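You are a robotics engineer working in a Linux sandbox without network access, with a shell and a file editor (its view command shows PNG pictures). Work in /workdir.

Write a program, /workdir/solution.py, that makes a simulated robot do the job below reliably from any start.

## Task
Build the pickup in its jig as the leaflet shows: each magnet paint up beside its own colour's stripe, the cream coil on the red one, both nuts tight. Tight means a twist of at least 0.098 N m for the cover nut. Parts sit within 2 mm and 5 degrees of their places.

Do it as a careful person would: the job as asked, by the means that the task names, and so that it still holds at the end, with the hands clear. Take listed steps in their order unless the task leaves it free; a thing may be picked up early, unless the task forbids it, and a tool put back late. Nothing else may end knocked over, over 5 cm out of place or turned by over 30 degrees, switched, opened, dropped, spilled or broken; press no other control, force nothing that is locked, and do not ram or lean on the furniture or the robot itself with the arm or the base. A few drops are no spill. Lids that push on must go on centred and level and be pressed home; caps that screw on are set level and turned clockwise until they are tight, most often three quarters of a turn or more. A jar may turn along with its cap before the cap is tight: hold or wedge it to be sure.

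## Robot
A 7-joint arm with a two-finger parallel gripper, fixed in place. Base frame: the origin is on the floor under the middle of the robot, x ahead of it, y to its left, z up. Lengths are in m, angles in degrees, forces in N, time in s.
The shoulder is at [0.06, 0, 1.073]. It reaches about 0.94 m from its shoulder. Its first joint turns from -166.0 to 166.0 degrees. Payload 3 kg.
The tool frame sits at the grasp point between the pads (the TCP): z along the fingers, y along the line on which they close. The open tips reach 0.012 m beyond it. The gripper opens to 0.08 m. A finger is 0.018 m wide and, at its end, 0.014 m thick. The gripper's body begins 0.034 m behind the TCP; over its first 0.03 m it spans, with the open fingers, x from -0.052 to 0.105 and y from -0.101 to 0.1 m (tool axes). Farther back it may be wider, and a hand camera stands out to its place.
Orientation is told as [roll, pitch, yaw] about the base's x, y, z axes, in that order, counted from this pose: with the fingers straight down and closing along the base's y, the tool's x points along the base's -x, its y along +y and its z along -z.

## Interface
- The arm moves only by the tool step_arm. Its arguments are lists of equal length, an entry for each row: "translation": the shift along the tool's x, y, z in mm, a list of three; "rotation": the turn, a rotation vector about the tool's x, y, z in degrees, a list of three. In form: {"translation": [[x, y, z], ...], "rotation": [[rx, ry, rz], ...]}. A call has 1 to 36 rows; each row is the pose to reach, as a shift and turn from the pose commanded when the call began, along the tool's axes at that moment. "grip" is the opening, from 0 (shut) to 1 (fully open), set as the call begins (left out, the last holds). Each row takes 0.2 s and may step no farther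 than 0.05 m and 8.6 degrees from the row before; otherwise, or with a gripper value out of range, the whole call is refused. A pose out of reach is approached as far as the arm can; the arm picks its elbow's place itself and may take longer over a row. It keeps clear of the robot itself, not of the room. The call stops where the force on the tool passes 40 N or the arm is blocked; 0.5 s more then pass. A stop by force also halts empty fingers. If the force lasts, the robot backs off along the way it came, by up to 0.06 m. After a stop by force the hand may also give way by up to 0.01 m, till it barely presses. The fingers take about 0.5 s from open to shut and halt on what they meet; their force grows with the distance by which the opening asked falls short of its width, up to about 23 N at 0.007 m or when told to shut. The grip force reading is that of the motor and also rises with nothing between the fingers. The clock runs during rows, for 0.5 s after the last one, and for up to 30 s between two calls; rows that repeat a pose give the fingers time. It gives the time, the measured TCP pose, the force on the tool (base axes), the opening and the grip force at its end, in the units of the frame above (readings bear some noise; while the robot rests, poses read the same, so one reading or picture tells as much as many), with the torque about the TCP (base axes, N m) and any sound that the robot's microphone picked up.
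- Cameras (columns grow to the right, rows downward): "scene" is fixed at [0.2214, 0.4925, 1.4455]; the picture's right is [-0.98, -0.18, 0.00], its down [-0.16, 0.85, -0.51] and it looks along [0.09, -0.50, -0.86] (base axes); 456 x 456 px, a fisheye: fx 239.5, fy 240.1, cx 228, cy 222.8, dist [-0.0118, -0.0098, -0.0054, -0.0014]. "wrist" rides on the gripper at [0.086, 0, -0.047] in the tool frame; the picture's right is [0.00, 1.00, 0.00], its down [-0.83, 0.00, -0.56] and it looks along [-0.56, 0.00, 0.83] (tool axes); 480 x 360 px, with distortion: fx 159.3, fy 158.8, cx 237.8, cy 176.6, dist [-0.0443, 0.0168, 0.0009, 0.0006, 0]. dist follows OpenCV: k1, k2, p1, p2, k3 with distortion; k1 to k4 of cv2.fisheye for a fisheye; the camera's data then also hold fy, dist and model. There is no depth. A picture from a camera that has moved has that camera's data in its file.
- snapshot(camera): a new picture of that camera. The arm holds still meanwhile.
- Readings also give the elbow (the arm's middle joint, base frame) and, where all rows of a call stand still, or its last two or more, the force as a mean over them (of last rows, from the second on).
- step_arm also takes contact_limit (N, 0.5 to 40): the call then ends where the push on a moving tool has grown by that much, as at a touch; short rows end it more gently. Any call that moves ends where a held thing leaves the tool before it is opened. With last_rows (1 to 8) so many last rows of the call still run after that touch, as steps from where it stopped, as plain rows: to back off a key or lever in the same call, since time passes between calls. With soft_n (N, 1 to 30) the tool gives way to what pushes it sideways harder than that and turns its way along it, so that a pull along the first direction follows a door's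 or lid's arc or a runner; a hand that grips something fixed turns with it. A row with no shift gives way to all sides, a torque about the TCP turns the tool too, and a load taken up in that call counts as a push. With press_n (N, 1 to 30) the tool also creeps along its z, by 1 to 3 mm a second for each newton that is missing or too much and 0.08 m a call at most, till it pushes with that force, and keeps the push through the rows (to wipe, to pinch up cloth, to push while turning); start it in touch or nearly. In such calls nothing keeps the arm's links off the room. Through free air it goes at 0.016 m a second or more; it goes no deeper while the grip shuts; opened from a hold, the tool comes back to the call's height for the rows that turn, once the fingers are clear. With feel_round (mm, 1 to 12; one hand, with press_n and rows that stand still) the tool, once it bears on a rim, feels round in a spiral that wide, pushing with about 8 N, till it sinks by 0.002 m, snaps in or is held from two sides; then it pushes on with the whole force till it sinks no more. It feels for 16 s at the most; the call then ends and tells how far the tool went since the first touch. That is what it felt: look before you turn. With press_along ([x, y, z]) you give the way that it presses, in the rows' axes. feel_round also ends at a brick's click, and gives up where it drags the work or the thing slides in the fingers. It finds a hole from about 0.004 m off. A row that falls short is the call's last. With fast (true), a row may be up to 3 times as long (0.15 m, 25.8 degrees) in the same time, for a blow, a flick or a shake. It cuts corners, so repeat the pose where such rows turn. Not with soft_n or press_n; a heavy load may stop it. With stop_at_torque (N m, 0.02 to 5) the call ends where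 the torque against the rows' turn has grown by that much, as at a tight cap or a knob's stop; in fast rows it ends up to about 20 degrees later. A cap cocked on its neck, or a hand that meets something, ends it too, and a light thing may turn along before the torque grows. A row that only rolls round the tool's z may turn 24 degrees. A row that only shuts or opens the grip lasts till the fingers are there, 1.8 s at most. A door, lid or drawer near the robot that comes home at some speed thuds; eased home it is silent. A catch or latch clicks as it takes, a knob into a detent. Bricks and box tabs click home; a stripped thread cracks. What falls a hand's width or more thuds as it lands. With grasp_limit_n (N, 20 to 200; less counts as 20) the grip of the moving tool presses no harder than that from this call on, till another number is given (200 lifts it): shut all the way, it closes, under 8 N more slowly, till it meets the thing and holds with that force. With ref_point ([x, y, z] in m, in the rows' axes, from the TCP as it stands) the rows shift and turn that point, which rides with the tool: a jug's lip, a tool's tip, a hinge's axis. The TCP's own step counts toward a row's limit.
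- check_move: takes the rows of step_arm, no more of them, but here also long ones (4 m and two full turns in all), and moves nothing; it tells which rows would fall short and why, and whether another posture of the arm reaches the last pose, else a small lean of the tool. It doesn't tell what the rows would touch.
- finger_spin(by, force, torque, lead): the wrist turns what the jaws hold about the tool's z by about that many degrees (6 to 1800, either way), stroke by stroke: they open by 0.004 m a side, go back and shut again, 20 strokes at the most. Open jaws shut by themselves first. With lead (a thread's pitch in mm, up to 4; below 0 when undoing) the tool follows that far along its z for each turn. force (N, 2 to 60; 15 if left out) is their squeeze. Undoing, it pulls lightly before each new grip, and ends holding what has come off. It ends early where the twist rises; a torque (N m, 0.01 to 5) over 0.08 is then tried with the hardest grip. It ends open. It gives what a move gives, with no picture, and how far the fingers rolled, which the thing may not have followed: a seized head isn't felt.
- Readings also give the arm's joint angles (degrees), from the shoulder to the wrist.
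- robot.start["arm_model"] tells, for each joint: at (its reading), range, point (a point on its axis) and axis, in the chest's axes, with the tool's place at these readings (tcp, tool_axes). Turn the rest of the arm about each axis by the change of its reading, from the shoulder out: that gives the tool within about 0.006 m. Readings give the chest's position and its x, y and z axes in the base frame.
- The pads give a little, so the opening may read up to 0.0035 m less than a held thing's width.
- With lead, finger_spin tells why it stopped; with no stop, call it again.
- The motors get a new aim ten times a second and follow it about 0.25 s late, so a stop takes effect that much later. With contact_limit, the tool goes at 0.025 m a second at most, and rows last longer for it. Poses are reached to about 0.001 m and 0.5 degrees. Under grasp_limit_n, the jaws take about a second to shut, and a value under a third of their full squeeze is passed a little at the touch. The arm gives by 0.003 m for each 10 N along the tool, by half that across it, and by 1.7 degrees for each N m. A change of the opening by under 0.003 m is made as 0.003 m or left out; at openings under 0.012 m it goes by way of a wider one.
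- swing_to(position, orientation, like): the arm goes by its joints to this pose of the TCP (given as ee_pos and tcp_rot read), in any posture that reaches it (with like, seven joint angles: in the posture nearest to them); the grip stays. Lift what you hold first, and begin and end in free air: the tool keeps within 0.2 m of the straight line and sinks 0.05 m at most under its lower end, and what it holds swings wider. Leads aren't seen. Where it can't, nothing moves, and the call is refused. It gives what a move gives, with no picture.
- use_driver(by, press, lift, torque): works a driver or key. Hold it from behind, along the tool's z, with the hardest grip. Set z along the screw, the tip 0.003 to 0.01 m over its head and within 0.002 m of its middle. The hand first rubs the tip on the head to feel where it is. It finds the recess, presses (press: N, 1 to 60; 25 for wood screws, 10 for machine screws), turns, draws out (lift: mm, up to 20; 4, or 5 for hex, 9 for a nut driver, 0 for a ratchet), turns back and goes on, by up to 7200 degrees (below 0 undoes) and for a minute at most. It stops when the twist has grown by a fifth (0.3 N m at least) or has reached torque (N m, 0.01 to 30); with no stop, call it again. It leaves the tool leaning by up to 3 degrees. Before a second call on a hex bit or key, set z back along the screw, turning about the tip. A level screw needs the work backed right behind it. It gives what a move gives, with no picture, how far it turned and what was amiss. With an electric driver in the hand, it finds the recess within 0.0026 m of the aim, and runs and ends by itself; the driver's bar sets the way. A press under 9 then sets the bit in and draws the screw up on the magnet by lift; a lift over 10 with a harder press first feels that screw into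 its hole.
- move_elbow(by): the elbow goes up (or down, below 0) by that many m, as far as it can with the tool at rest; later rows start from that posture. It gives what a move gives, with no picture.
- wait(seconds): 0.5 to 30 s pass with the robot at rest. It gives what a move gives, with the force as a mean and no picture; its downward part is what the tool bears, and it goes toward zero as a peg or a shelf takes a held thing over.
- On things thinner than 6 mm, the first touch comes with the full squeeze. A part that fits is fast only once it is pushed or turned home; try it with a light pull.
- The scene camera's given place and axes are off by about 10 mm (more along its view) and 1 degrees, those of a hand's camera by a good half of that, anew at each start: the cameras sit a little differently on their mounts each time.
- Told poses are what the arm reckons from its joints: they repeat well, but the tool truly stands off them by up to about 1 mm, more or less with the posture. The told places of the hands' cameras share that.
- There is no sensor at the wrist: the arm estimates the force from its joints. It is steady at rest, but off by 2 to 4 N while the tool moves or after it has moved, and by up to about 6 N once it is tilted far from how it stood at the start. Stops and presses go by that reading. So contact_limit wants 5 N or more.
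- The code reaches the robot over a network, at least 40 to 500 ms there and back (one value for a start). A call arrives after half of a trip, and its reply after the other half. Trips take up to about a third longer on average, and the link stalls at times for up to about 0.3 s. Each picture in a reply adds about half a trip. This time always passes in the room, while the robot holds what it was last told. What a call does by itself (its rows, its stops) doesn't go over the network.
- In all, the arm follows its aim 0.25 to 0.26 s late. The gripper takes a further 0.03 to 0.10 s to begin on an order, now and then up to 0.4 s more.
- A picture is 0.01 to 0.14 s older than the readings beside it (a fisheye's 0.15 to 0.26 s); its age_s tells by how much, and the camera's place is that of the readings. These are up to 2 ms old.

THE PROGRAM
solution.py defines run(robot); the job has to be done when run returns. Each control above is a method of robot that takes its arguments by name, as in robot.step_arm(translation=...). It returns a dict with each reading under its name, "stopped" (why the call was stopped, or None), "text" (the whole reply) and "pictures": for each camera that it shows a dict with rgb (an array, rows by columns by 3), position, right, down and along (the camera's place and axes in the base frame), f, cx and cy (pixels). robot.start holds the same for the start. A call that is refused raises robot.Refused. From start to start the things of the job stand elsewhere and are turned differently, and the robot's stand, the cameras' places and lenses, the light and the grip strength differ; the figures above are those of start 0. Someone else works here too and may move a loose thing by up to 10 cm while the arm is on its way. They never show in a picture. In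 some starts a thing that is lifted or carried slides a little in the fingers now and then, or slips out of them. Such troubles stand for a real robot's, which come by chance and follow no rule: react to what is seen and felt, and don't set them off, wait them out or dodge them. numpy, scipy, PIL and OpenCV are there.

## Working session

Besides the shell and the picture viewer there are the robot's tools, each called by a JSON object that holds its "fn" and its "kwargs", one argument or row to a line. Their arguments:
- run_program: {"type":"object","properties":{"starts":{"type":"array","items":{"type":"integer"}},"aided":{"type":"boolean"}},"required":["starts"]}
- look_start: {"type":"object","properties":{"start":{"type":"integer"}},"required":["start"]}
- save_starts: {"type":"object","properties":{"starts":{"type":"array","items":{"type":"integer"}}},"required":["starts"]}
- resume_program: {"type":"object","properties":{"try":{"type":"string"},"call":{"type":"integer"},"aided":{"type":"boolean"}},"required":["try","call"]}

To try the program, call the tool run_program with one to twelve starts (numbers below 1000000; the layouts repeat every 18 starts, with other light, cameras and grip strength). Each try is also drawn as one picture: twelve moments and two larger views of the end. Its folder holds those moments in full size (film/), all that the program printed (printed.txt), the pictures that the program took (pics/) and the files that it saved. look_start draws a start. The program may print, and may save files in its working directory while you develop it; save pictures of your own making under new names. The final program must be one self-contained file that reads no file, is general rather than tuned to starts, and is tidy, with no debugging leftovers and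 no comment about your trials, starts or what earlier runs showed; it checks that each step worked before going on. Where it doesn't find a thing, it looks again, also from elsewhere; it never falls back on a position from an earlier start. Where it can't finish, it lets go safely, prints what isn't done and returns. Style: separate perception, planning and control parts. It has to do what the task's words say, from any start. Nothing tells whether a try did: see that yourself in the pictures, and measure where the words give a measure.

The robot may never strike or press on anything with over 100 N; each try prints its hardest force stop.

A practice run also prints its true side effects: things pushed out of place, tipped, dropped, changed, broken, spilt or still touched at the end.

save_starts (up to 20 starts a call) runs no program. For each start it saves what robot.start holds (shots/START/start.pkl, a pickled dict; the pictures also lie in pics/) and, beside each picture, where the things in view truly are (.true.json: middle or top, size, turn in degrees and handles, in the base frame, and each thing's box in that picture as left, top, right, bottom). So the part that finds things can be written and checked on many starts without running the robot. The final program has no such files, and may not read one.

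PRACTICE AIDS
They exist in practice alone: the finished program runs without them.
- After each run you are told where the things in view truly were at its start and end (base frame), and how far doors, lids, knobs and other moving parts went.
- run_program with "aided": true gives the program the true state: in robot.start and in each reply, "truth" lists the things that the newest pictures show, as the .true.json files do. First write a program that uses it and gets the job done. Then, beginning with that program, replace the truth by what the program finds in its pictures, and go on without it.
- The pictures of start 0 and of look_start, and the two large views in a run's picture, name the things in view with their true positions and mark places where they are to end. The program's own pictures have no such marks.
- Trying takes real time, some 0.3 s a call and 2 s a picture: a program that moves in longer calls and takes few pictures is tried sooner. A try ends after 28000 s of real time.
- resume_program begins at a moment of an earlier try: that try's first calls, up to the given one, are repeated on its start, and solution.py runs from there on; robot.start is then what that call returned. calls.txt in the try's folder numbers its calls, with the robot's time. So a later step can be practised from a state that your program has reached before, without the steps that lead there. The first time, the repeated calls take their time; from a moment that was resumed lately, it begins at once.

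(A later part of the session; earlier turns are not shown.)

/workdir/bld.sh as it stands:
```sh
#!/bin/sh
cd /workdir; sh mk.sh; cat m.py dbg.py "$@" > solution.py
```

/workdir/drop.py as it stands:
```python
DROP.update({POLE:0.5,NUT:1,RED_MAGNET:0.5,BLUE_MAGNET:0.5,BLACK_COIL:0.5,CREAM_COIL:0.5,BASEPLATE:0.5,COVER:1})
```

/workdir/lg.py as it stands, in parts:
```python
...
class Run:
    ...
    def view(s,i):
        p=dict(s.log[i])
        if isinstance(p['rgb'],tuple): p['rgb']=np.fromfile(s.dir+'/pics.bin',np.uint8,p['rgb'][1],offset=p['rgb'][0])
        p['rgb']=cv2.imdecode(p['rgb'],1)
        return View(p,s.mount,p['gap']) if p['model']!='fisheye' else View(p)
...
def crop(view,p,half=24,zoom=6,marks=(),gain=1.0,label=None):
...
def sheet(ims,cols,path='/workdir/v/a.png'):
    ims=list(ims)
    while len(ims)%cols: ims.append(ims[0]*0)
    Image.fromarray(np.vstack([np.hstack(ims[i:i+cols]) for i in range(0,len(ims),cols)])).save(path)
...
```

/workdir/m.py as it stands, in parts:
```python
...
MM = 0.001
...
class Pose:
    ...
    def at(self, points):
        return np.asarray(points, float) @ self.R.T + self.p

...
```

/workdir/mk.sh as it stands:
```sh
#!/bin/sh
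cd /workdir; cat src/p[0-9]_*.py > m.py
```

{"fn": "run_program", "kwargs": {
  "starts": [1093,1094,1095,1096,1097,1098],
  "aided": true
}}

```text
start 1093: the program ran to its end; ended at 1348 s after 744 calls; force stops 0; side effects: none; picture: runs/056_start1093/film.png
truly, at the start (base frame, m): baseplate middle [0.407, 0.139, 0.758], turned -35.0 degrees; red magnet middle [0.389, 0.483, 0.757], turned -59.0 degrees; cream coil middle [0.531, 0.069, 0.747], turned -99.0 degrees; blue magnet middle [0.436, 0.512, 0.757], turned -59.0 degrees; black coil middle [0.569, 0.154, 0.747], turned -59.0 degrees; pole piece middle [0.171, 0.381, 0.75], turned 159.0 degrees; pole piece middle [0.574, 0.321, 0.762], turned -92.0 degrees; pole piece middle [0.311, 0.565, 0.75], turned -86.0 degrees; pole piece middle [0.272, 0.525, 0.75], turned -170.0 degrees; pole piece middle [0.5, 0.448, 0.75], turned -122.0 degrees; pole piece middle [0.591, 0.399, 0.75], turned -142.0 degrees; pole piece middle [0.433, 0.21, 0.75], turned -147.0 degrees; pole piece middle [0.384, 0.661, 0.75], turned 143.0 degrees; pole piece middle [0.29, 0.625, 0.75], turned -143.0 degrees; pole piece middle [0.347, 0.228, 0.75], turned -25.0 degrees; pickup cover middle [0.659, 0.224, 0.748], turned -44.0 degrees
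truly, at the end (base frame, m): pickup cover middle [0.494, 0.33, 0.769], turned -44.0 degrees; cover nut middle [0.537, 0.288, 0.783], turned -95.0 degrees; cover nut middle [0.45, 0.374, 0.783], turned -138.0 degrees; pickup leaflet middle [0.766, 0.432, 0.873], turned -47.0 degrees; magnet rest middle [0.412, 0.498, 0.747], turned -59.0 degrees; pole holder middle [0.288, 0.416, 0.748], turned -45.0 degrees; burnt valve middle [0.728, 0.068, 0.786], turned -45.0 degrees; valve holder middle [0.728, 0.068, 0.75], turned -41.0 degrees
['1x The pickup is built.']
END todo 0 calls 744 pics 256 t 1348.4 MB 432 cpu 47

start 1094: the program ran to its end; ended at 1600 s after 851 calls; force stops 0; side effects: none; picture: runs/056_start1094/film.png
truly, at the start (base frame, m): baseplate middle [0.502, 0.455, 0.758], turned -94.0 degrees; red magnet middle [0.723, 0.522, 0.757], turned -117.0 degrees; cream coil middle [0.53, 0.148, 0.747], turned -150.0 degrees; blue magnet middle [0.771, 0.497, 0.757], turned -117.0 degrees; black coil middle [0.615, 0.135, 0.747], turned -76.0 degrees; pickup cover middle [0.708, 0.07, 0.748], turned -97.0 degrees
truly, at the end (base frame, m): pickup cover middle [0.683, 0.285, 0.769], turned 90.0 degrees; cover nut middle [0.682, 0.346, 0.783], turned 122.0 degrees; cover nut middle [0.684, 0.224, 0.783], turned 173.0 degrees; pickup leaflet middle [0.95, 0.277, 0.873], turned -89.0 degrees; magnet rest middle [0.746, 0.511, 0.747], turned -117.0 degrees; pole holder middle [0.598, 0.49, 0.748], turned -90.0 degrees; burnt valve middle [0.663, -0.067, 0.786], turned -90.0 degrees; valve holder middle [0.663, -0.067, 0.75], turned -86.0 degrees
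['1x The pickup is built.']
END todo 0 calls 851 pics 296 t 1599.5 MB 420 cpu 53

start 1095: the program ran to its end; ended at 1792 s after 971 calls; force stops 1, the hardest at 40 N; side effects: none; picture: runs/056_start1095/film.png
truly, at the start (base frame, m): baseplate middle [0.384, 0.325, 0.758], turned 139.0 degrees; red magnet middle [0.431, 0.583, 0.757], turned -48.0 degrees; cream coil middle [0.584, 0.176, 0.747], turned 8.0 degrees; blue magnet middle [0.471, 0.619, 0.757], turned -48.0 degrees; black coil middle [0.515, 0.27, 0.747], turned -11.0 degrees; pole piece middle [0.488, 0.354, 0.762], turned -154.0 degrees; pole piece middle [0.216, 0.416, 0.75], turned 91.0 degrees; pole piece middle [0.416, 0.715, 0.75], turned 63.0 degrees; pole piece middle [0.278, 0.523, 0.76], turned -94.0 degrees; pole piece middle [0.282, 0.336, 0.75], turned -82.0 degrees; pole piece middle [0.392, 0.398, 0.75], turned 35.0 degrees; pole piece middle [0.496, 0.427, 0.762], turned -80.0 degrees; pole piece middle [0.301, 0.386, 0.75], turned 151.0 degrees; pole piece middle [0.344, 0.551, 0.75], turned -51.0 degrees; pickup cover middle [0.655, 0.271, 0.748], turned -48.0 degrees; cover nut middle [0.704, 0.43, 0.745], turned -105.0 degrees
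truly, at the end (base frame, m): pickup cover middle [0.494, 0.402, 0.769], turned 135.0 degrees; cover nut middle [0.45, 0.445, 0.783], turned -63.0 degrees; cover nut middle [0.537, 0.359, 0.783], turned -1.0 degrees; pickup leaflet middle [0.652, 0.691, 0.873], turned -51.0 degrees; magnet rest middle [0.451, 0.601, 0.747], turned -48.0 degrees; pole holder middle [0.289, 0.487, 0.748], turned -45.0 degrees; burnt valve middle [0.728, 0.139, 0.786], turned -45.0 degrees; valve holder middle [0.728, 0.139, 0.75], turned -41.0 degrees
['2x Setback: the fingers met something over the black coil', '1x The pickup is built.']
END todo 0 calls 971 pics 336 t 1791.5 MB 660 cpu 90

start 1096: the program ran to its end; ended at 2265 s after 1142 calls; force stops 0; side effects: none; picture: runs/056_start1096/film.png
truly, at the start (base frame, m): baseplate middle [0.187, 0.497, 0.758], turned -42.0 degrees; red magnet middle [0.255, 0.746, 0.757], turned -31.0 degrees; cream coil middle [0.453, 0.311, 0.747], turned 6.0 degrees; blue magnet middle [0.283, 0.792, 0.757], turned -31.0 degrees; black coil middle [0.5, 0.376, 0.747], turned -43.0 degrees; pole piece middle [0.11, 0.635, 0.75], turned -72.0 degrees; pole piece middle [0.299, 0.521, 0.75], turned -55.0 degrees; pole piece middle [0.459, 0.66, 0.75], turned -82.0 degrees; pole piece middle [0.324, 0.458, 0.75], turned 85.0 degrees; pole piece middle [0.384, 0.408, 0.75], turned 67.0 degrees; pole piece middle [0.308, 0.419, 0.75], turned 173.0 degrees; pole piece middle [0.326, 0.672, 0.745], turned -135.0 degrees; pole piece middle [0.087, 0.609, 0.75], turned -113.0 degrees; pole piece middle [0.277, 0.449, 0.75], turned 109.0 degrees; pickup cover middle [0.543, 0.439, 0.748], turned -48.0 degrees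; cover nut middle [0.535, 0.529, 0.745], turned 59.0 degrees
truly, at the end (base frame, m): pickup cover middle [0.387, 0.578, 0.769], turned -45.0 degrees; cover nut middle [0.43, 0.535, 0.783], turned 145.0 degrees; cover nut middle [0.344, 0.622, 0.783], turned -129.0 degrees; pickup leaflet middle [0.646, 0.754, 0.873], turned -34.0 degrees; magnet rest middle [0.269, 0.769, 0.747], turned -31.0 degrees; pole holder middle [0.182, 0.663, 0.748], turned -45.0 degrees; burnt valve middle [0.622, 0.315, 0.786], turned -45.0 degrees; valve holder middle [0.622, 0.315, 0.75], turned -41.0 degrees
['1x SLIP blue magnet step 2', '1x Setback: the blue magnet has slipped from the fingers', '1x SLIP pole piece step 7', '1x Setback: the pole piece has slipped from the fingers', '1x Setback: the fingers shut to 0 mm on the nut', '1x The pickup is built.']
END todo 0 calls 1142 pics 398 t 2265.0 MB 669 cpu 116

start 1097: the program ran to its end; ended at 1819 s after 1041 calls; force stops 0; side effects: none; picture: runs/056_start1097/film.png
truly, at the start (base frame, m): baseplate middle [0.374, 0.25, 0.758], turned -167.0 degrees; red magnet middle [0.446, 0.528, 0.757], turned -54.0 degrees; cream coil middle [0.589, 0.073, 0.747], turned 98.0 degrees; blue magnet middle [0.49, 0.56, 0.757], turned -54.0 degrees; black coil middle [0.607, 0.211, 0.747], turned -111.0 degrees; pole piece middle [0.523, 0.45, 0.75], turned -171.0 degrees; pole piece middle [0.563, 0.448, 0.75], turned -82.0 degrees; pole piece middle [0.581, 0.411, 0.75], turned -139.0 degrees; pole piece middle [0.264, 0.311, 0.75], turned -150.0 degrees; pole piece middle [0.337, 0.51, 0.75], turned -17.0 degrees; pole piece middle [0.404, 0.406, 0.75], turned 139.0 degrees; pole piece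 middle [0.573, 0.258, 0.745], turned -136.0 degrees; pickup cover middle [0.795, 0.22, 0.748], turned -139.0 degrees; cover nut middle [0.618, 0.457, 0.745], turned 3.0 degrees; cover nut middle [0.678, 0.197, 0.745], turned -62.0 degrees; pole holder middle [0.288, 0.416, 0.748], turned -45.0 degrees
truly, at the end (base frame, m): baseplate middle [0.494, 0.331, 0.77], turned -45.0 degrees; pickup cover middle [0.494, 0.331, 0.769], turned -45.0 degrees; cover nut middle [0.451, 0.374, 0.783], turned 57.0 degrees; cover nut middle [0.537, 0.288, 0.783], turned -7.0 degrees; pickup leaflet middle [0.734, 0.559, 0.873], turned -49.0 degrees; magnet rest middle [0.468, 0.544, 0.747], turned -54.0 degrees; pole holder middle [0.288, 0.416, 0.748], turned -45.0 degrees; burnt valve middle [0.728, 0.068, 0.786], turned -45.0 degrees; valve holder middle [0.728, 0.068, 0.75], turned -41.0 degrees
['1x SLIP pole piece step 5', '2x Setback: the pole piece has slipped from the fingers', '1x SLIP pole piece step 14', '1x The pickup is built.']
END todo 0 calls 1041 pics 371 t 1819.0 MB 655 cpu 100

start 1098: the program ran to its end; ended at 1502 s after 802 calls; force stops 0; side effects: none; picture: runs/056_start1098/film.png
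truly, at the start (base frame, m): baseplate middle [0.313, 0.402, 0.758], turned 144.0 degrees; red magnet middle [0.283, 0.62, 0.757], turned -43.0 degrees; cream coil middle [0.411, 0.239, 0.747], turned 138.0 degrees; blue magnet middle [0.32, 0.66, 0.757], turned -43.0 degrees; black coil middle [0.494, 0.247, 0.747], turned 145.0 degrees; pole piece middle [0.211, 0.412, 0.75], turned -146.0 degrees; pole piece middle [0.179, 0.473, 0.75], turned 177.0 degrees; pole piece middle [0.153, 0.457, 0.75], turned -82.0 degrees; pole piece middle [0.1, 0.58, 0.75], turned 120.0 degrees; pole piece middle [0.119, 0.517, 0.75], turned 156.0 degrees; pole piece middle [0.343, 0.776, 0.75], turned 97.0 degrees; pole piece middle [0.091, 0.618, 0.75], turned 150.0 degrees; pole piece middle [0.369, 0.305, 0.75], turned 88.0 degrees; pole piece middle [0.426, 0.632, 0.75], turned -116.0 degrees; pickup cover middle [0.572, 0.373, 0.748], turned -9.0 degrees; cover nut middle [0.704, 0.417, 0.745], turned -130.0 degrees
truly, at the end (base frame, m): pickup cover middle [0.423, 0.472, 0.769], turned -45.0 degrees; cover nut middle [0.466, 0.429, 0.783], turned -105.0 degrees; cover nut middle [0.38, 0.516, 0.783], turned 157.0 degrees; pickup leaflet middle [0.614, 0.664, 0.873], turned -48.0 degrees; magnet rest middle [0.302, 0.64, 0.747], turned -43.0 degrees; pole holder middle [0.218, 0.557, 0.748], turned -45.0 degrees; burnt valve middle [0.658, 0.209, 0.786], turned -45.0 degrees; valve holder middle [0.658, 0.209, 0.75], turned -41.0 degrees
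['1x The pickup is built.']
END todo 0 calls 802 pics 279 t 1501.9 MB 433 cpu 50
```

```bash
cd /workdir; grep -n -B14 -A6 'met something' runs/056_start1095/trace.txt | cut -c1-260; grep -n -B12 -A14 'shut to 0' runs/056_start1096/trace.txt | cut -c1-260
```

```text
70-[203|83]  lower off [-0.36  0.72 -0.19]
71-[210|84]      ! step_arm stopped in row 12: the force on the tool changed by as much as was ask F [-3.3, -0.3, 3.3] gap 0.0 []
72-[211|85]   lower off [0.48 0.   3.56]
73-[211|85]  touch 0.4
74-[223|89]   seated blue magnet (array([ 0.3, 13. ,  2. ]), 0.1)
75-[223|89] tick_off blue magnet(0, 12.8, 2)
76-[223|89] fetch black coil(0, 12.8, 8)
77-[223|89]  visit black coil[108. -78. -12.]b1.80
78-[225|90]      seen black coil 1 shown 0.80 moved [-0.1  0.1] -0.1 | true [0.7 1.2 0. ] -0.1 tilt 0
79-[227|91]      seen black coil 2 shown 0.82 moved [0.1 0.1] -0.1 | true [0.6 1.1 0. ] -0.1 tilt 0
80-[227|91]     way round 1.52 0
81-[229|92]       seen black coil 3 shown 0.86 moved [0. 0.] 0.0 | true [0.6 1.  0. ] -0.1 tilt 0
82-[231|92]       ! step_arm stopped in row 9: the force on the tool changed by as much as was aske F [-1.3, -0.5, 3.3] gap 0.0326 []
83-[232|93]    lower off [0.32 0.03 5.66]
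84:[232|93] Setback: the fingers met something over the black coil
85-[232|93] recover
86-[235|93]  look_over_bench
87-[235|93]   straighten_arm
88-[282|114]  [('cover', 206, 21, -12, 2.02), ('cream', 223, -96, -12, 1.96), ('black', 108, -78, -12, 1.8), ('magne', -171, 111, -12, 1.82), ('nut', 129, 168, -12, 1.96), ('nut', 210, 138, -12, 1.89), ('pole ', -15, 105, -12, 3.0), ('pole ', 90, -165, -12, 3.
89-[282|114] fetch black coil(0, 12.8, 8)
90-[282|114]  visit black coil[108. -78. -12.]b1.80
91-[284|115]      seen black coil 1 shown 0.77 moved [-0.2  0.4] -0.3 | true [0.8 0.9 0. ] -0.0 tilt 0
92-[286|116]      seen black coil 2 shown 0.82 moved [ 0.1 -0.1] 0.1 | true [0.8 1.  0. ] -0.1 tilt 0
93-[286|116]     way round 1.60 0
94-[288|117]       seen black coil 3 shown 0.86 moved [ 0.1 -0. ] -0.0 | true [0.7 1.  0. ] -0.0 tilt 0
95-[290|117]       ! step_arm stopped in row 9: the force on the tool changed by as much as was aske F [-0.2, -0.6, 0.9] gap 0.033 []
96-[291|118]    lower off [0.18 0.64 5.73]
97:[291|118] Setback: the fingers met something over the black coil
98-[291|118] recover
99-[294|118]  look_over_bench
100-[294|118]   straighten_arm
101-[341|139]  [('cover', 206, 21, -12, 2.02), ('cream', 223, -96, -12, 1.96), ('black', 108, -78, -12, 1.8), ('magne', -171, 112, -12, 1.82), ('nut', 129, 168, -12, 1.99), ('nut', 210, 138, -12, 1.89), ('pole ', 90, -165, -12, 3.0), ('pole ', -15, 105, -12, 3
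102-[341|139] fetch black coil(0, 12.8, 8)
103-[341|139]  visit black coil[108. -78. -12.]b1.80
338-[917|342]     held cover [ 0.5 -0.5  0.1] tilt 0 vs 0 yaw 180
339-[917|342]  lower off [ 0.23 -0.27  1.33]
340-[924|343]      ! step_arm stopped in row 12: the force on the tool changed by as much as was ask F [-0.3, -1.5, 0.1] gap 0.0 []
341-[925|344]   lower off [ 0.25 -0.15  3.73]
342-[925|344]  touch 0.5
343-[937|348]   seated cover (array([0.7, 0.2, 8.5]), 0.2)
344-[937|348] tick_off cover(0, 0, 8.5)
345-[937|348] fetch nut(-61.0, 0, 25)
346-[937|348]  visit nut[139.  70. -12.]b2.03
347-[939|349]      seen nut 1 shown 0.84 moved [ 0.5 -0.5] 0.0 | true [ 0.7  0.2 -0.5]  tilt 0
348-[941|350]       seen nut 2 shown 0.45 moved [-0. -0.] 0.0 | true [ 18.7 -93.8  -0.5]  tilt 0
349-[944|351]    lower off [-0.23 -0.15 -0.69]
350:[945|351] Setback: the fingers shut to 0 mm on the nut
351-[945|351] recover
352-[948|351]  look_over_bench
353-[948|351]   straighten_arm
354-[995|372]  [('magne', -219, 51, -12, 1.79), ('nut', 289, 94, -12, 1.99), ('nut', 219, 16, -12, 1.95)]
355-[995|372] fetch nut(-61.0, 0, 25)
356-[995|372]  visit nut[289.  94. -12.]b1.99
357-[997|373]      seen nut 1 shown 0.95 moved [ 0.6 -0.4] 0.0 | true [ 0.8  0.8 -0.5]  tilt 0
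358-[999|374]       seen nut 2 shown 0.88 moved [-0.2 -0. ] 0.0 | true [ 0.9  0.8 -0.5]  tilt 0
359-[1002|375]    lower off [ 0.12 -0.21 -0.03]
360-[1004|376]     gap 15.1 N 22.6 grasp [ 0.   0.  16.3] tilt 0
361-[1005|376] insert nut(-61.0, 0, 25)
362-[1008|377]     ! step_arm stopped in row 7: the force on the tool changed by as much as was aske F [-0.7, -1.2, -0.3] gap 0.0151 []
363-[1009|378]  lower off [ 0.26 -0.13  4.54]
364-[1009|378]  screw
```

```bash
cd /workdir && for d in runs/0[3-5]*_start1[0-9][0-9][0-9]; do [ -f $d/trace.txt ] && grep -h 'Setback' $d/trace.txt | sed 's/.*Setback: //' | cut -c1-60; done | sort | uniq -c | sort -rn; ls -d runs/0[3-5]*_start1[0-9][0-9][0-9] | wc -l; grep -n -B6 -A6 'passed its limit' runs/056_start1095/trace.txt | cut -c1-220
```

```text
     17 the pole piece has slipped from the fingers
     14 no nut is to be seen
      8 no red magnet is to be seen
      7 the fingers met something over the baseplate
      7 the baseplate has slipped from the fingers
      4 the pole piece isn't where it was seen
      4 the nut has slipped from the fingers
      3 the fingers shut to 0 mm on the pole piece
      3 the fingers shut to 0 mm on the nut
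      2 the fingers met something over the black coil
      2 the cream coil isn't where it was seen
      2 the cream coil has slipped from the fingers
      1 the red magnet stops short of its seat
      1 the red magnet isn't felt in its seat
      1 the red magnet has slipped from the fingers
      1 the nut's thread didn't take
      1 the nut stops short of its seat
      1 the nut isn't where it was seen
      1 the nut doesn't tighten
      1 the lying pole piece has slipped from the fingers
      1 the hand can't get at the nut
      1 the fingers met something over the cream coil
      1 the cover isn't where it was seen
      1 the blue magnet has slipped from the fingers
      1 the black coil stops short of its seat
      1 the black coil isn't where it was seen
      1 the black coil has slipped from the fingers
      1 the baseplate isn't felt in its seat
      1 the arm fell short of its aim
      1 [503|205] Setback the nut has slipped from the fingers
      1 [475|195] Setback the fingers shut to 0 mm on the pole piece
      1 [451|183] Setback the fingers met something over the pole pi
      1 [430|179] Setback the fingers met something over the nut
      1 [407|167] Setback the fingers met something over the nut
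      1 [218|94] Setback the fingers met something over the nut
      1 [172|72] Setback there is no free way for the hand
      1 [110|52] Setback something is in the way on the bench
57
290-[776|286]       held pole piece [-1.   0.3  0.1] tilt 0 vs 0 
291-[776|286]    lower off [ 0.06 -0.18  0.54]
292-[779|286]  visit pole piece[-285.   90.  -12.]b3.00
293-[781|287]      seen pole piece 1 shown 0.89 moved [-0.3  0.2] 0.0 | true [1.1 0.6 0. ]  tilt 0
294-[783|288]       seen pole piece 2 shown 0.85 moved [ 0.1 -0.2] 0.0 | true [1.  0.8 0. ]  tilt 0
295-[786|289]    lower off [0.33 0.2  0.3 ]
296:[787|289]      ! step_arm stopped in row 1: the force on the tool passed its limit at 40 N (the  F [-1.8, 0.6, 1.2] gap 0.008 []
297-[788|290]     gap 8.0 N 41.7 grasp [ 0.   0.  25.3] tilt 0
298-[789|290] insert pole piece(36, -12.8, 8)
299-[791|291]    held pole piece [-0.6 -1.5 -0.2] tilt 2 vs 0 
300-[793|292]     held pole piece [-0.8 -1.5 -0.1] tilt 2 vs 0 
301-[793|292]  lower off [ 0.   -0.05 -0.08]
302-[800|293]      ! step_arm stopped in row 12: the force on the tool changed by as much as was ask F [-1.3, -0.3, 0.9] gap 0.0 []
```

```bash
cd /workdir && sh bld.sh drop.py
```

```text
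(no output)
```

{"fn": "run_program", "kwargs": {
  "starts": [131,132,133,134],
  "aided": true
}}

```text
start 131: the program ran to its end; ended at 2909 s after 1851 calls; force stops 0; side effects: none; picture: runs/057_start131/film.png
truly, at the start (base frame, m): baseplate middle [0.504, 0.247, 0.758], turned -96.0 degrees; red magnet middle [0.734, 0.499, 0.757], turned -91.0 degrees; cream coil middle [0.515, 0.011, 0.747], turned 144.0 degrees; blue magnet middle [0.788, 0.498, 0.757], turned -91.0 degrees; black coil middle [0.491, 0.119, 0.747], turned -177.0 degrees; pole piece middle [0.632, 0.613, 0.75], turned -81.0 degrees; pole piece middle [0.456, 0.492, 0.75], turned 73.0 degrees; pole piece middle [0.47, 0.576, 0.75], turned 99.0 degrees; pole piece middle [0.447, 0.44, 0.75], turned -151.0 degrees; pole piece middle [0.434, 0.207, 0.75], turned 161.0 degrees; pole piece middle [0.537, 0.155, 0.75], turned 134.0 degrees; pole piece middle [0.562, 0.37, 0.75], turned 102.0 degrees; pickup cover middle [0.668, 0.08, 0.748], turned -56.0 degrees; cover nut middle [0.763, 0.072, 0.745], turned -67.0 degrees; cover nut middle [0.762, 0.025, 0.745], turned -23.0 degrees; pole holder middle [0.548, 0.49, 0.748], turned -90.0 degrees
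truly, at the end (base frame, m): baseplate middle [0.633, 0.285, 0.77], turned -90.0 degrees; red magnet middle [0.62, 0.285, 0.757], turned -90.0 degrees; cream coil middle [0.62, 0.284, 0.767], turned -90.0 degrees; black coil middle [0.646, 0.284, 0.767], turned -90.0 degrees; pole piece middle [0.528, 0.27, 0.745], turned 88.0 degrees; pole piece middle [0.62, 0.266, 0.77], turned 173.0 degrees; pole piece middle [0.646, 0.284, 0.77], turned -101.0 degrees; pole piece middle [0.646, 0.302, 0.77], turned 73.0 degrees; pole piece middle [0.62, 0.302, 0.77], turned 54.0 degrees; pole piece middle [0.646, 0.266, 0.77], turned 172.0 degrees; pole piece middle [0.646, 0.32, 0.77], turned 173.0 degrees; pole piece middle [0.62, 0.284, 0.77], turned 56.0 degrees; pole piece middle [0.621, 0.32, 0.77], turned 164.0 degrees; pole piece middle [0.645, 0.248, 0.77], turned -102.0 degrees; pickup cover middle [0.668, 0.08, 0.748], turned -56.0 degrees; cover nut middle [0.763, 0.072, 0.745], turned -67.0 degrees
['1x DROP black coil', '6x Setback: dropped', '5x DROP pole piece', '3x Setback: the fingers met something over the pole piece', '1x Setback: the fingers shut to 0 mm on the pole piece', '10x Setback: the arm fell short of its aim', '1x Not done: fitting a pole piece, fitting a cover, fitting a nut, fittin']
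END todo 4 calls 1851 pics 705 t 2909.0 MB 710 cpu 313

start 132: the program ran to its end; ended at 1782 s after 1045 calls; force stops 0; side effects: none; picture: runs/057_start132/film.png
truly, at the start (base frame, m): baseplate middle [0.356, 0.314, 0.758], turned -5.0 degrees; red magnet middle [0.379, 0.57, 0.757], turned -45.0 degrees; cream coil middle [0.629, 0.083, 0.747], turned 78.0 degrees; blue magnet middle [0.417, 0.608, 0.757], turned -45.0 degrees; black coil middle [0.49, 0.202, 0.747], turned -70.0 degrees; pole piece middle [0.506, 0.292, 0.75], turned -4.0 degrees; pole piece middle [0.607, 0.362, 0.75], turned 49.0 degrees; pole piece middle [0.514, 0.358, 0.762], turned -43.0 degrees; pole piece middle [0.244, 0.403, 0.75], turned 52.0 degrees; pole piece middle [0.628, 0.464, 0.75], turned 179.0 degrees; pole piece middle [0.315, 0.561, 0.75], turned -2.0 degrees; pole piece middle [0.511, 0.405, 0.762], turned 64.0 degrees; pole piece middle [0.563, 0.528, 0.75], turned 15.0 degrees; pole piece middle [0.594, 0.428, 0.75], turned -125.0 degrees; pole piece middle [0.542, 0.14, 0.75], turned -133.0 degrees; pickup cover middle [0.645, 0.262, 0.748], turned -58.0 degrees
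truly, at the end (base frame, m): baseplate middle [0.494, 0.401, 0.77], turned -45.0 degrees; red magnet middle [0.456, 0.471, 0.763], turned 35.0 degrees; cream coil middle [0.629, 0.083, 0.747], turned 78.0 degrees; blue magnet middle [0.417, 0.608, 0.757], turned -45.0 degrees; black coil middle [0.49, 0.202, 0.747], turned -70.0 degrees; pole piece middle [0.506, 0.292, 0.75], turned -4.0 degrees; pole piece middle [0.614, 0.368, 0.745], turned 134.0 degrees; pole piece middle [0.557, 0.253, 0.75], turned -89.0 degrees; pole piece middle [0.315, 0.561, 0.75], turned -2.0 degrees; pole piece middle [0.611, 0.434, 0.745], turned -48.0 degrees; pole piece middle [0.542, 0.14, 0.75], turned -133.0 degrees; pickup cover middle [0.645, 0.263, 0.748], turned -58.0 degrees; cover nut middle [0.682, 0.454, 0.745], turned -58.0 degrees; cover nut middle [0.675, 0.347, 0.745], turned -160.0 degrees; pickup leaflet middle [0.75, 0.584, 0.873], turned -49.0 degrees; magnet rest middle [0.398, 0.589, 0.747], turned -45.0 degrees
['1x DROP baseplate', '2x Setback: dropped', '1x DROP red magnet', '14x Setback: no red magnet is to be seen', '1x Not done: fitting a red magnet, fitting a blue magnet, fitting a black']
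END todo 17 calls 1045 pics 439 t 1782.2 MB 723 cpu 561

start 133: the program ran to its end; ended at 4735 s after 2988 calls; force stops 1, the hardest at 40 N; side effects: none; picture: runs/057_start133/film.png
truly, at the start (base frame, m): baseplate middle [0.231, 0.439, 0.758], turned 56.0 degrees; red magnet middle [0.207, 0.725, 0.757], turned -68.0 degrees; cream coil middle [0.503, 0.233, 0.747], turned 100.0 degrees; blue magnet middle [0.257, 0.746, 0.757], turned -68.0 degrees; black coil middle [0.333, 0.378, 0.747], turned -21.0 degrees; pole piece middle [0.239, 0.352, 0.75], turned -28.0 degrees; pole piece middle [0.332, 0.544, 0.762], turned -40.0 degrees; pole piece middle [0.422, 0.557, 0.75], turned 36.0 degrees; pole piece middle [0.298, 0.638, 0.745], turned 45.0 degrees; pole piece middle [0.259, 0.617, 0.75], turned 70.0 degrees; pole piece middle [0.375, 0.53, 0.762], turned 8.0 degrees; pole piece middle [0.387, 0.431, 0.75], turned 113.0 degrees; pickup cover middle [0.524, 0.421, 0.748], turned -64.0 degrees; cover nut middle [0.494, 0.572, 0.745], turned -60.0 degrees; cover nut middle [0.662, 0.508, 0.745], turned -88.0 degrees; burnt valve middle [0.587, 0.28, 0.786], turned -45.0 degrees
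truly, at the end (base frame, m): pickup cover middle [0.352, 0.543, 0.769], turned 136.0 degrees; cover nut middle [0.308, 0.586, 0.783], turned -79.0 degrees; cover nut middle [0.395, 0.5, 0.783], turned -169.0 degrees; pickup leaflet middle [0.489, 0.827, 0.873], turned -34.0 degrees; magnet rest middle [0.232, 0.735, 0.747], turned -68.0 degrees; pole holder middle [0.147, 0.628, 0.748], turned -45.0 degrees; burnt valve middle [0.587, 0.28, 0.786], turned -45.0 degrees; valve holder middle [0.587, 0.28, 0.75], turned -41.0 degrees
['1x DROP blue magnet', '11x Setback: dropped', '1x DROP cream coil', '1x Setback: the fingers met something over the cream coil', '6x DROP pole piece', "1x Setback: the pole piece can't be taken as its seat needs", '1x DROP cover', '1x Setback: the fingers met something over the cover', "1x Setback: the cover isn't where it was seen", '2x DROP nut', '1x The pickup is built.']
END todo 0 calls 2988 pics 1163 t 4734.5 MB 712 cpu 566

start 134: the program ran to its end; ended at 5316 s after 2948 calls; force stops 0; side effects: none; picture: runs/057_start134/film.png
truly, at the start (base frame, m): baseplate middle [0.437, 0.238, 0.758], turned 173.0 degrees; red magnet middle [0.461, 0.519, 0.757], turned -26.0 degrees; cream coil middle [0.584, 0.106, 0.747], turned -14.0 degrees; blue magnet middle [0.485, 0.568, 0.757], turned -26.0 degrees; black coil middle [0.666, 0.121, 0.747], turned 129.0 degrees; pole piece middle [0.628, 0.468, 0.75], turned -101.0 degrees; pole piece middle [0.648, 0.503, 0.75], turned -163.0 degrees; pole piece middle [0.589, 0.422, 0.75], turned 7.0 degrees; pole piece middle [0.528, 0.165, 0.75], turned -19.0 degrees; pole piece middle [0.407, 0.467, 0.75], turned 87.0 degrees; pole piece middle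 [0.376, 0.31, 0.75], turned -17.0 degrees; pole piece middle [0.671, 0.467, 0.75], turned -121.0 degrees; pole piece middle [0.56, 0.245, 0.75], turned 39.0 degrees; pole piece middle [0.705, 0.401, 0.75], turned -74.0 degrees; pickup cover middle [0.728, 0.189, 0.748], turned -40.0 degrees; cover nut middle [0.691, 0.326, 0.745], turned -17.0 degrees
truly, at the end (base frame, m): baseplate middle [0.564, 0.331, 0.77], turned -45.0 degrees; pickup cover middle [0.565, 0.331, 0.769], turned 136.0 degrees; cover nut middle [0.521, 0.374, 0.783], turned -106.0 degrees; cover nut middle [0.608, 0.288, 0.783], turned 130.0 degrees; pickup leaflet middle [0.7, 0.623, 0.873], turned -46.0 degrees; magnet rest middle [0.473, 0.543, 0.747], turned -26.0 degrees; pole holder middle [0.359, 0.416, 0.748], turned -45.0 degrees; burnt valve middle [0.799, 0.068, 0.786], turned -45.0 degrees; valve holder middle [0.799, 0.068, 0.75], turned -41.0 degrees
['1x SLIP red magnet step 1', '1x Setback: the red magnet has slipped from the fingers', '1x DROP cream coil', '11x Setback: dropped', '1x SLIP pole piece step 5', '3x Setback: the pole piece has slipped from the fingers', '7x DROP pole piece', '1x SLIP pole piece step 8', '1x SLIP pole piece step 10', '1x Setback: the fingers met something over the pole piece', "1x Setback: the pole piece isn't where it was seen", '1x Setback: the fingers shut to 0 mm on the pole piece', '1x DROP cover', '2x DROP nut', '1x The pickup is built.']
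END todo 0 calls 2948 pics 1146 t 5316.0 MB 713 cpu 561
```

```bash
cd /workdir; grep -n 'DROP' runs/057_start131/trace.txt | tail -1; awk '/DROP pole/{n=NR} {l[NR]=$0} END{for(i=n;i<n+110&&i<=NR;i++)print l[i]}' runs/057_start131/trace.txt | cut -c1-230
```

```text
448:[1314|495] DROP pole piece [17.  5. 53.]
[1314|495] DROP pole piece [17.  5. 53.]
[1315|495] Setback: dropped
[1315|495] recover
[1318|495]  retrieve
[1339|505]      FOUND pole piece [32. -5. 27.] sideways z [-0.92 -0.39 -0.  ] bench False down False | true [0.2 0.6 0.3] tilt 89 yaw 88
[1339|505]   lift_off
[1339|505]    drag
[1343|506]         ! step_arm stopped in row 12: the force on the tool changed by as much as was ask F [-0.4, 2.2, 2.6] gap 0.0 []
[1344|507]      lower off [-0.28  0.44  3.42]
[1344|507]     touch 0.2
[1369|517]      FOUND pole piece [ 60. -63.  -7.] sideways z [-0.32 -0.95 -0.  ] bench True down False | true [0.3 1.7 0.3] tilt 90 yaw -89
[1369|517]   visit lying pole piece[ 60. -63. -12.]b3.00
[1371|518]       seen lying pole piece 1 shown 0.69 moved [0.1 1. ] 0.1 | true [0.2 0.6 0.2] -89.5 tilt 90
[1376|520]    lower off [-0.48  0.34  0.08]
[1376|520]   touch -3.1
[1379|520]  look_over_bench
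[1379|520]   straighten_arm
[1426|541]  [('cover', 204, 36, -12, 2.11), ('magne', -216, 128, -12, 1.75), ('nut', 259, 129, -12, 2.06), ('nut', 213, 130, -12, 2.03), ('lying', 59, -63, -12, 3.0)]
[1426|541] fetch pole piece(36, -12.8, 8)
[1426|541]  visit lying pole piece[ 59. -63. -12.]b3.00
[1428|542]      seen lying pole piece 1 shown 0.72 moved [-0.1  0.7] -3.0 | true [0.  0.6 0.2] 91.3 tilt 90
[1428|542]  move_aside lying pole piece[ 59. -63. -12.]b3.00
[1428|542]   make_room lying pole piece[ 59. -63. -12.]b3.00
[1428|542]    lift_off
[1432|543]        ! step_arm stopped in row 12: the force on the tool changed by as much as was ask F [-0.5, 2.9, 3.1] gap 0.0319 []
[1433|544]     lower off [-0.12  0.31  6.11]
[1433|544] Setback: the fingers met something over the pole piece
[1433|544] recover
[1441|546]    lower off [ 0.35 -0.02  0.11]
[1441|546]   touch -3.1
[1444|546]  look_over_bench
[1444|546]   straighten_arm
[1491|567]  [('cover', 205, 35, -12, 2.12), ('magne', -216, 128, -12, 1.75), ('nut', 259, 129, -12, 2.06), ('nut', 213, 130, -12, 2.03), ('lying', 59, -63, -12, 1.67)]
[1491|567]    FOUND pole piece [ 59. -63.  -7.] sideways z [-0.37 -0.93  0.  ] bench True down False | true [0.  1.1 0.3] tilt 90 yaw -87
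[1491|567]  retrieve
[1512|577]      FOUND pole piece [ 59. -63.  -7.] sideways z [-0.34 -0.94 -0.  ] bench True down False | true [-0.1  1.2  0.3] tilt 90 yaw -88
[1512|577]   visit lying pole piece[ 59. -63. -12.]b3.00
[1514|578]       seen lying pole piece 1 shown 0.72 moved [-0.3  0.6] 0.9 | true [0.3 0.5 0.2] -88.9 tilt 90
[1514|578] fetch pole piece(36, -12.8, 8)
[1514|578]  visit lying pole piece[ 59. -63. -12.]b3.00
[1516|579]      seen lying pole piece 1 shown 0.72 moved [-0.  0.] -0.9 | true [0.3 0.5 0.2] -88.0 tilt 90
[1516|579]  move_aside lying pole piece[ 59. -63. -12.]b3.00
[1516|579]   make_room lying pole piece[ 59. -63. -12.]b3.00
[1516|579]    lift_off
[1516|579]     drag
[1520|580]          ! step_arm stopped in row 12: the force on the tool changed by as much as was ask F [-1.5, 1.6, 1.7] gap 0.0 []
[1521|581]       lower off [ 1.11 -0.67  2.77]
[1521|581]      touch -0.4
[1525|581]    retrieve
[1546|591]        FOUND pole piece [ 44. -68.  -7.] sideways z [-0.52 -0.86 -0.  ] bench True down False | true [0.7 0.6 0.3] tilt 90 yaw -90
[1546|591]     visit lying pole piece[ 44. -68. -12.]b3.00
[1548|592]         seen lying pole piece 1 shown 0.94 moved [-0.3  0.3] 0.9 | true [1.  0.3 0.2] -90.8 tilt 90
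[1548|592]  visit lying pole piece[ 43. -68. -12.]b3.00
[1550|593]      seen lying pole piece 1 shown 0.91 moved [-0.5 -0.1] -0.1 | true [1.5 0.4 0.2] -90.7 tilt 90
[1550|593]  move_aside lying pole piece[ 44. -68. -12.]b3.00
[1550|593]   make_room lying pole piece[ 44. -68. -12.]b3.00
[1550|593]    lift_off
[1554|594]        ! step_arm stopped in row 11: the force on the tool changed by as much as was ask F [0.5, 1.6, 1.8] gap 0.0271 []
[1555|595]     lower off [ 0.19 -0.04  8.83]
[1555|595] Setback: the fingers met something over the pole piece
[1555|595] recover
[1563|597]    lower off [0.48 0.14 0.43]
[1563|597]   touch -2.8
[1566|597]  look_over_bench
[1566|597]   straighten_arm
[1613|618]  [('cover', 205, 36, -12, 2.12), ('magne', -216, 128, -12, 1.75), ('nut', 259, 129, -12, 2.06), ('nut', 212, 130, -12, 2.03), ('lying', 44, -68, -12, 1.72)]
[1613|618] fetch pole piece(36, -12.8, 8)
[1613|618]  visit lying pole piece[ 44. -68. -12.]b1.72
[1615|619]      seen lying pole piece 1 shown 0.97 moved [-0.4  0.6] -0.0 | true [1.1 0.3 0.2] 88.6 tilt 90
[1615|619]  move_aside lying pole piece[ 43. -68. -12.]b1.72
[1615|619]   make_room lying pole piece[ 43. -68. -12.]b1.72
[1615|619]    lift_off
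[1620|621]     lower off [-0.14  0.6   0.89]
[1621|621] Setback: the fingers shut to 0 mm on the pole piece
[1621|621] recover
[1629|623]    lower off [-0.27  0.11  0.04]
[1629|623]   touch -3.2
[1632|623]  look_over_bench
[1632|623]   straighten_arm
[1679|644]  [('cover', 205, 35, -12, 2.12), ('magne', -216, 127, -12, 1.75), ('nut', 259, 129, -12, 2.06), ('nut', 212, 130, -12, 2.03), ('lying', 46, -68, -12, 1.7)]
[1679|644] fetch pole piece(36, -12.8, 8)
[1679|644]  visit lying pole piece[ 46. -68. -12.]b1.70
[1681|645]      seen lying pole piece 1 shown 0.88 moved [-0.4  0.1] 0.4 | true [0.8 0.5 0.2] 89.9 tilt 90
[1681|645]  move_aside lying pole piece[ 46. -69. -12.]b1.70
[1681|645]   make_room lying pole piece[ 46. -69. -12.]b1.70
[1681|645]    lift_off
[1681|645]     drag
[1685|646]          ! step_arm stopped in row 12: the force on the tool changed by as much as was ask F [0.4, 0.6, 0.3] gap 0.0 []
[1686|647]       lower off [ 0.5  -0.18  2.82]
[1686|647]      touch -0.4
[1690|647]    retrieve
[1711|657]        FOUND pole piece [ 27. -71.  -7.] sideways z [0.53 0.85 0.  ] bench True down False | true [0.3 1.1 0.3] tilt 90 yaw -87
[1711|657]     visit lying pole piece[ 27. -71. -12.]b3.00
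[1713|658]         seen lying pole piece 1 shown 0.94 moved [-0.   0.1] 3.4 | true [0.3 0.9 0.2] -90.5 tilt 90
[1713|658]  visit lying pole piece[ 27. -71. -12.]b3.00
[1715|659]      seen lying pole piece 1 shown 0.91 moved [-0.  -0.1] 0.2 | true [0.3 1.  0.2] -90.8 tilt 90
[1715|659]  move_aside lying pole piece[ 27. -71. -12.]b3.00
[1715|659]   make_room lying pole piece[ 27. -71. -12.]b3.00
[1715|659]    lift_off
[1719|660]        ! step_arm stopped in row 13: the force on the tool changed by as much as was ask F [-0.5, 0.7, 3.0] gap 0.0167 []
[1720|661]     lower off [ 0.08 -0.54  7.01]
[1720|661] Setback: the fingers met something over the pole piece
[1720|661] recover
[1728|663]    lower off [0.15 0.67 0.08]
[1728|663]   touch -3.1
[1731|663]  look_over_bench
[1731|663]   straighten_arm
[1778|684]  [('cover', 205, 36, -12, 2.12), ('magne', -216, 127, -12, 1.75), ('nut', 259, 129, -12, 2.06), ('nut', 213, 130, -12, 2.03), ('lying', 28, -71, -12, 1.74)]
[1778|684] fetch pole piece(36, -12.8, 8)
[1778|684]  visit lying pole piece[ 28. -71. -12.]b1.74
```

```bash
cd /workdir && awk '/DROP red/{n=NR} {l[NR]=$0} END{for(i=n;i<n+22&&i<=NR;i++)print l[i]}' runs/057_start132/trace.txt | cut -c1-330
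```

```text
[319|134] DROP red magnet [-97.  12.  54.]
[320|134] Setback: dropped
[320|134] recover
[323|134]  retrieve
[344|144]      NOT FOUND red magnet [(-75, 23, 11, 90)]
[344|144]  look_over_bench
[344|144]   straighten_arm
[391|165]  [('cover', 205, 9, -12, 2.04), ('cream', 320, -129, -12, 1.97), ('black', 138, -143, -12, 1.89), ('blue ', -199, 92, 2, 1.9), ('magne', -200, 66, -12, 1.69), ('nut', 167, 89, -12, 2.05), ('nut', 96, 169, -12, 2.0), ('pole ', 150, -60, -12, 3.0), ('pole ', 2, 104, -12, 3.0), ('lying', 108, 62, -12, 3.0), ('pole ', 85, 
[391|165]    NOT FOUND red magnet [(-75, 23, 11, 90)]
[391|165] fetch red magnet(0, -12.8, 2)
[391|165] Setback: no red magnet is to be seen
[391|165] recover
[394|165]  look_over_bench
[394|165]   straighten_arm
[441|186]  [('cover', 205, 9, -12, 2.04), ('cream', 320, -129, -12, 1.97), ('black', 138, -143, -12, 1.9), ('blue ', -200, 92, 2, 1.9), ('magne', -200, 66, -12, 1.69), ('nut', 167, 89, -12, 2.05), ('nut', 96, 169, -12, 2.0), ('pole ', 150, -60, -12, 3.0), ('pole ', 2, 104, -12, 3.0), ('lying', 108, 61, -12, 3.0), ('pole ', 85, -
[441|186]    NOT FOUND red magnet [(-75, 23, 11, 90)]
[441|186] fetch red magnet(0, -12.8, 2)
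[441|186] Setback: no red magnet is to be seen
[441|186] recover
[444|186]  look_over_bench
[444|186]   straighten_arm
[491|207]  [('cover', 205, 9, -12, 2.04), ('cream', 320, -129, -12, 1.97), ('black', 138, -143, -12, 1.9), ('blue ', -200, 92, 2, 1.9), ('magne', -200, 65, -12, 1.73), ('nut', 167, 89, -12, 2.05), ('nut', 96, 170, -12, 2.0), ('pole ', 150, -60, -12, 3.0), ('pole ', 0, 104, -12, 3.0), ('lying', 108, 62, -12, 3.0), ('pole ', 85, -
```

```bash
cd /workdir && awk '/DROP pole/{n=NR} {l[NR]=$0} END{for(i=n+110;i<n+150&&i<=NR;i++)print l[i]}' runs/057_start131/trace.txt | cut -c1-230; python3 - <<'E'
from lg import *
r=Run(57,132)
p=r.jig.at(np.array([-75,23,11])*MM)
sheet([crop(r.view(i),p,60,3,label=i) for i in range(135,145)],4)
E
```

```text
[1780|685]      seen lying pole piece 1 shown 0.84 moved [-0.2  1. ] -0.1 | true [0.2 0.6 0.2] -90.2 tilt 90
[1780|685]  move_aside lying pole piece[ 27. -71. -12.]b1.74
[1780|685]   make_room lying pole piece[ 27. -71. -12.]b1.74
[1780|685]    lift_off
[1780|685]     drag
[1784|686]          ! step_arm stopped in row 12: the force on the tool changed by as much as was ask F [-0.9, 2.4, 1.1] gap 0.0 []
[1785|687]       lower off [ 0.39 -0.16  2.75]
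[1785|687]      touch -0.4
[1789|687]    retrieve
[1810|697]        FOUND pole piece [ 10. -76.  -7.] sideways z [0.48 0.88 0.  ] bench True down False | true [0.7 0.6 0.3] tilt 90 yaw 90
[1810|697]     visit lying pole piece[ 10. -76. -12.]b3.00
[1812|698]         seen lying pole piece 1 shown 1.00 moved [0.1 0.2] 0.4 | true [0.6 0.5 0.2] 89.4 tilt 90
[1812|698]  visit lying pole piece[ 10. -76. -12.]b3.00
[1814|699]      seen lying pole piece 1 shown 0.91 moved [-0.1 -0.4] 0.2 | true [0.7 0.9 0.2] 89.2 tilt 90
[1814|699]  move_aside lying pole piece[ 10. -76. -12.]b3.00
[1816|700]        seen lying pole piece 2 shown 0.62 moved [-0.2  0.4] 0.9 | true [0.9 0.5 0.2] 88.3 tilt 90
[1819|701]     lower off [ 0.04 -0.71  0.18]
[1821|702]      gap 8.1 N 42.8 grasp [-10.    0.   16.7] tilt 24
[1822|702]   set_down
[1824|703]      held lying pole piece [-1.7  0.6 -0.2] tilt 91 vs 0 
[1826|704]       held lying pole piece [-1.4  0.6 -0.2] tilt 90 vs 0 
[1826|704]    lower off [-0.25  0.11 -0.  ]
[1829|704]  visit lying pole piece[  15. -105.  -12.]b3.00
[1830|704]     ! step_arm  F [-0.1, 1.1, -0.5] gap 0.0799 ['out of reach, approached as far as the arm can: row 4 (row 4: joint 6 at its end (1 is at the shoulder); short by 0.006 m and 3.0 degrees)']
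[1830|704]     short [-32.   0.  -4.] 13 turn -31 -28 rows 8 [28.6, 45.6, 8.0, 93.4, 155.6, -32.9, -126.7] []
[1830|704] Setback: the arm fell short of its aim
[1830|704] recover
[1832|704]     ! step_arm  F [2.3, 3.0, -1.0] gap 0.0799 ['out of reach, approached as far as the arm can: row 4 (row 4: joint 5, 6 at its end (1 is at the shoulder); short by 0.009 m and 1.0 degrees)']
[1832|704]     short [-2. -1. -8.] 1 turn -29 -29 rows 5 [31.9, 42.4, 2.6, 94.6, 163.1, -32.9, -132.8] []
[1832|704] Setback: the arm fell short of its aim
[1832|704] recover
[1834|704]     ! step_arm  F [0.3, 3.0, -0.5] gap 0.0799 ['out of reach, approached as far as the arm can: row 3 (row 3: joint 5, 6 at its end (1 is at the shoulder); short by 0.009 m and 1.0 degrees)']
[1834|704]     short [ -1.  -1. -16.] 0 turn -29 -29 rows 5 [31.5, 40.4, 3.1, 95.8, 162.7, -33.2, -132.6] []
[1834|704] Setback: the arm fell short of its aim
[1834|704] recover
[1836|704]     ! step_arm  F [1.6, 2.9, 0.0] gap 0.0799 ['out of reach, approached as far as the arm can: row 3 (row 3: joint 5, 6 at its end (1 is at the shoulder); short by 0.009 m and 1.0 degrees)']
[1836|704]     short [ -2.  -1. -16.] 1 turn -29 -29 rows 5 [31.4, 38.2, 3.4, 97.3, 162.3, -33.2, -132.2] []
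[1836|704] Setback: the arm fell short of its aim
[1836|704] recover
[1838|704]     ! step_arm  F [1.2, 2.8, -0.7] gap 0.0799 ['out of reach, approached as far as the arm can: row 3 (row 3: joint 5, 6 at its end (1 is at the shoulder); short by 0.009 m and 1.0 degrees)']
```

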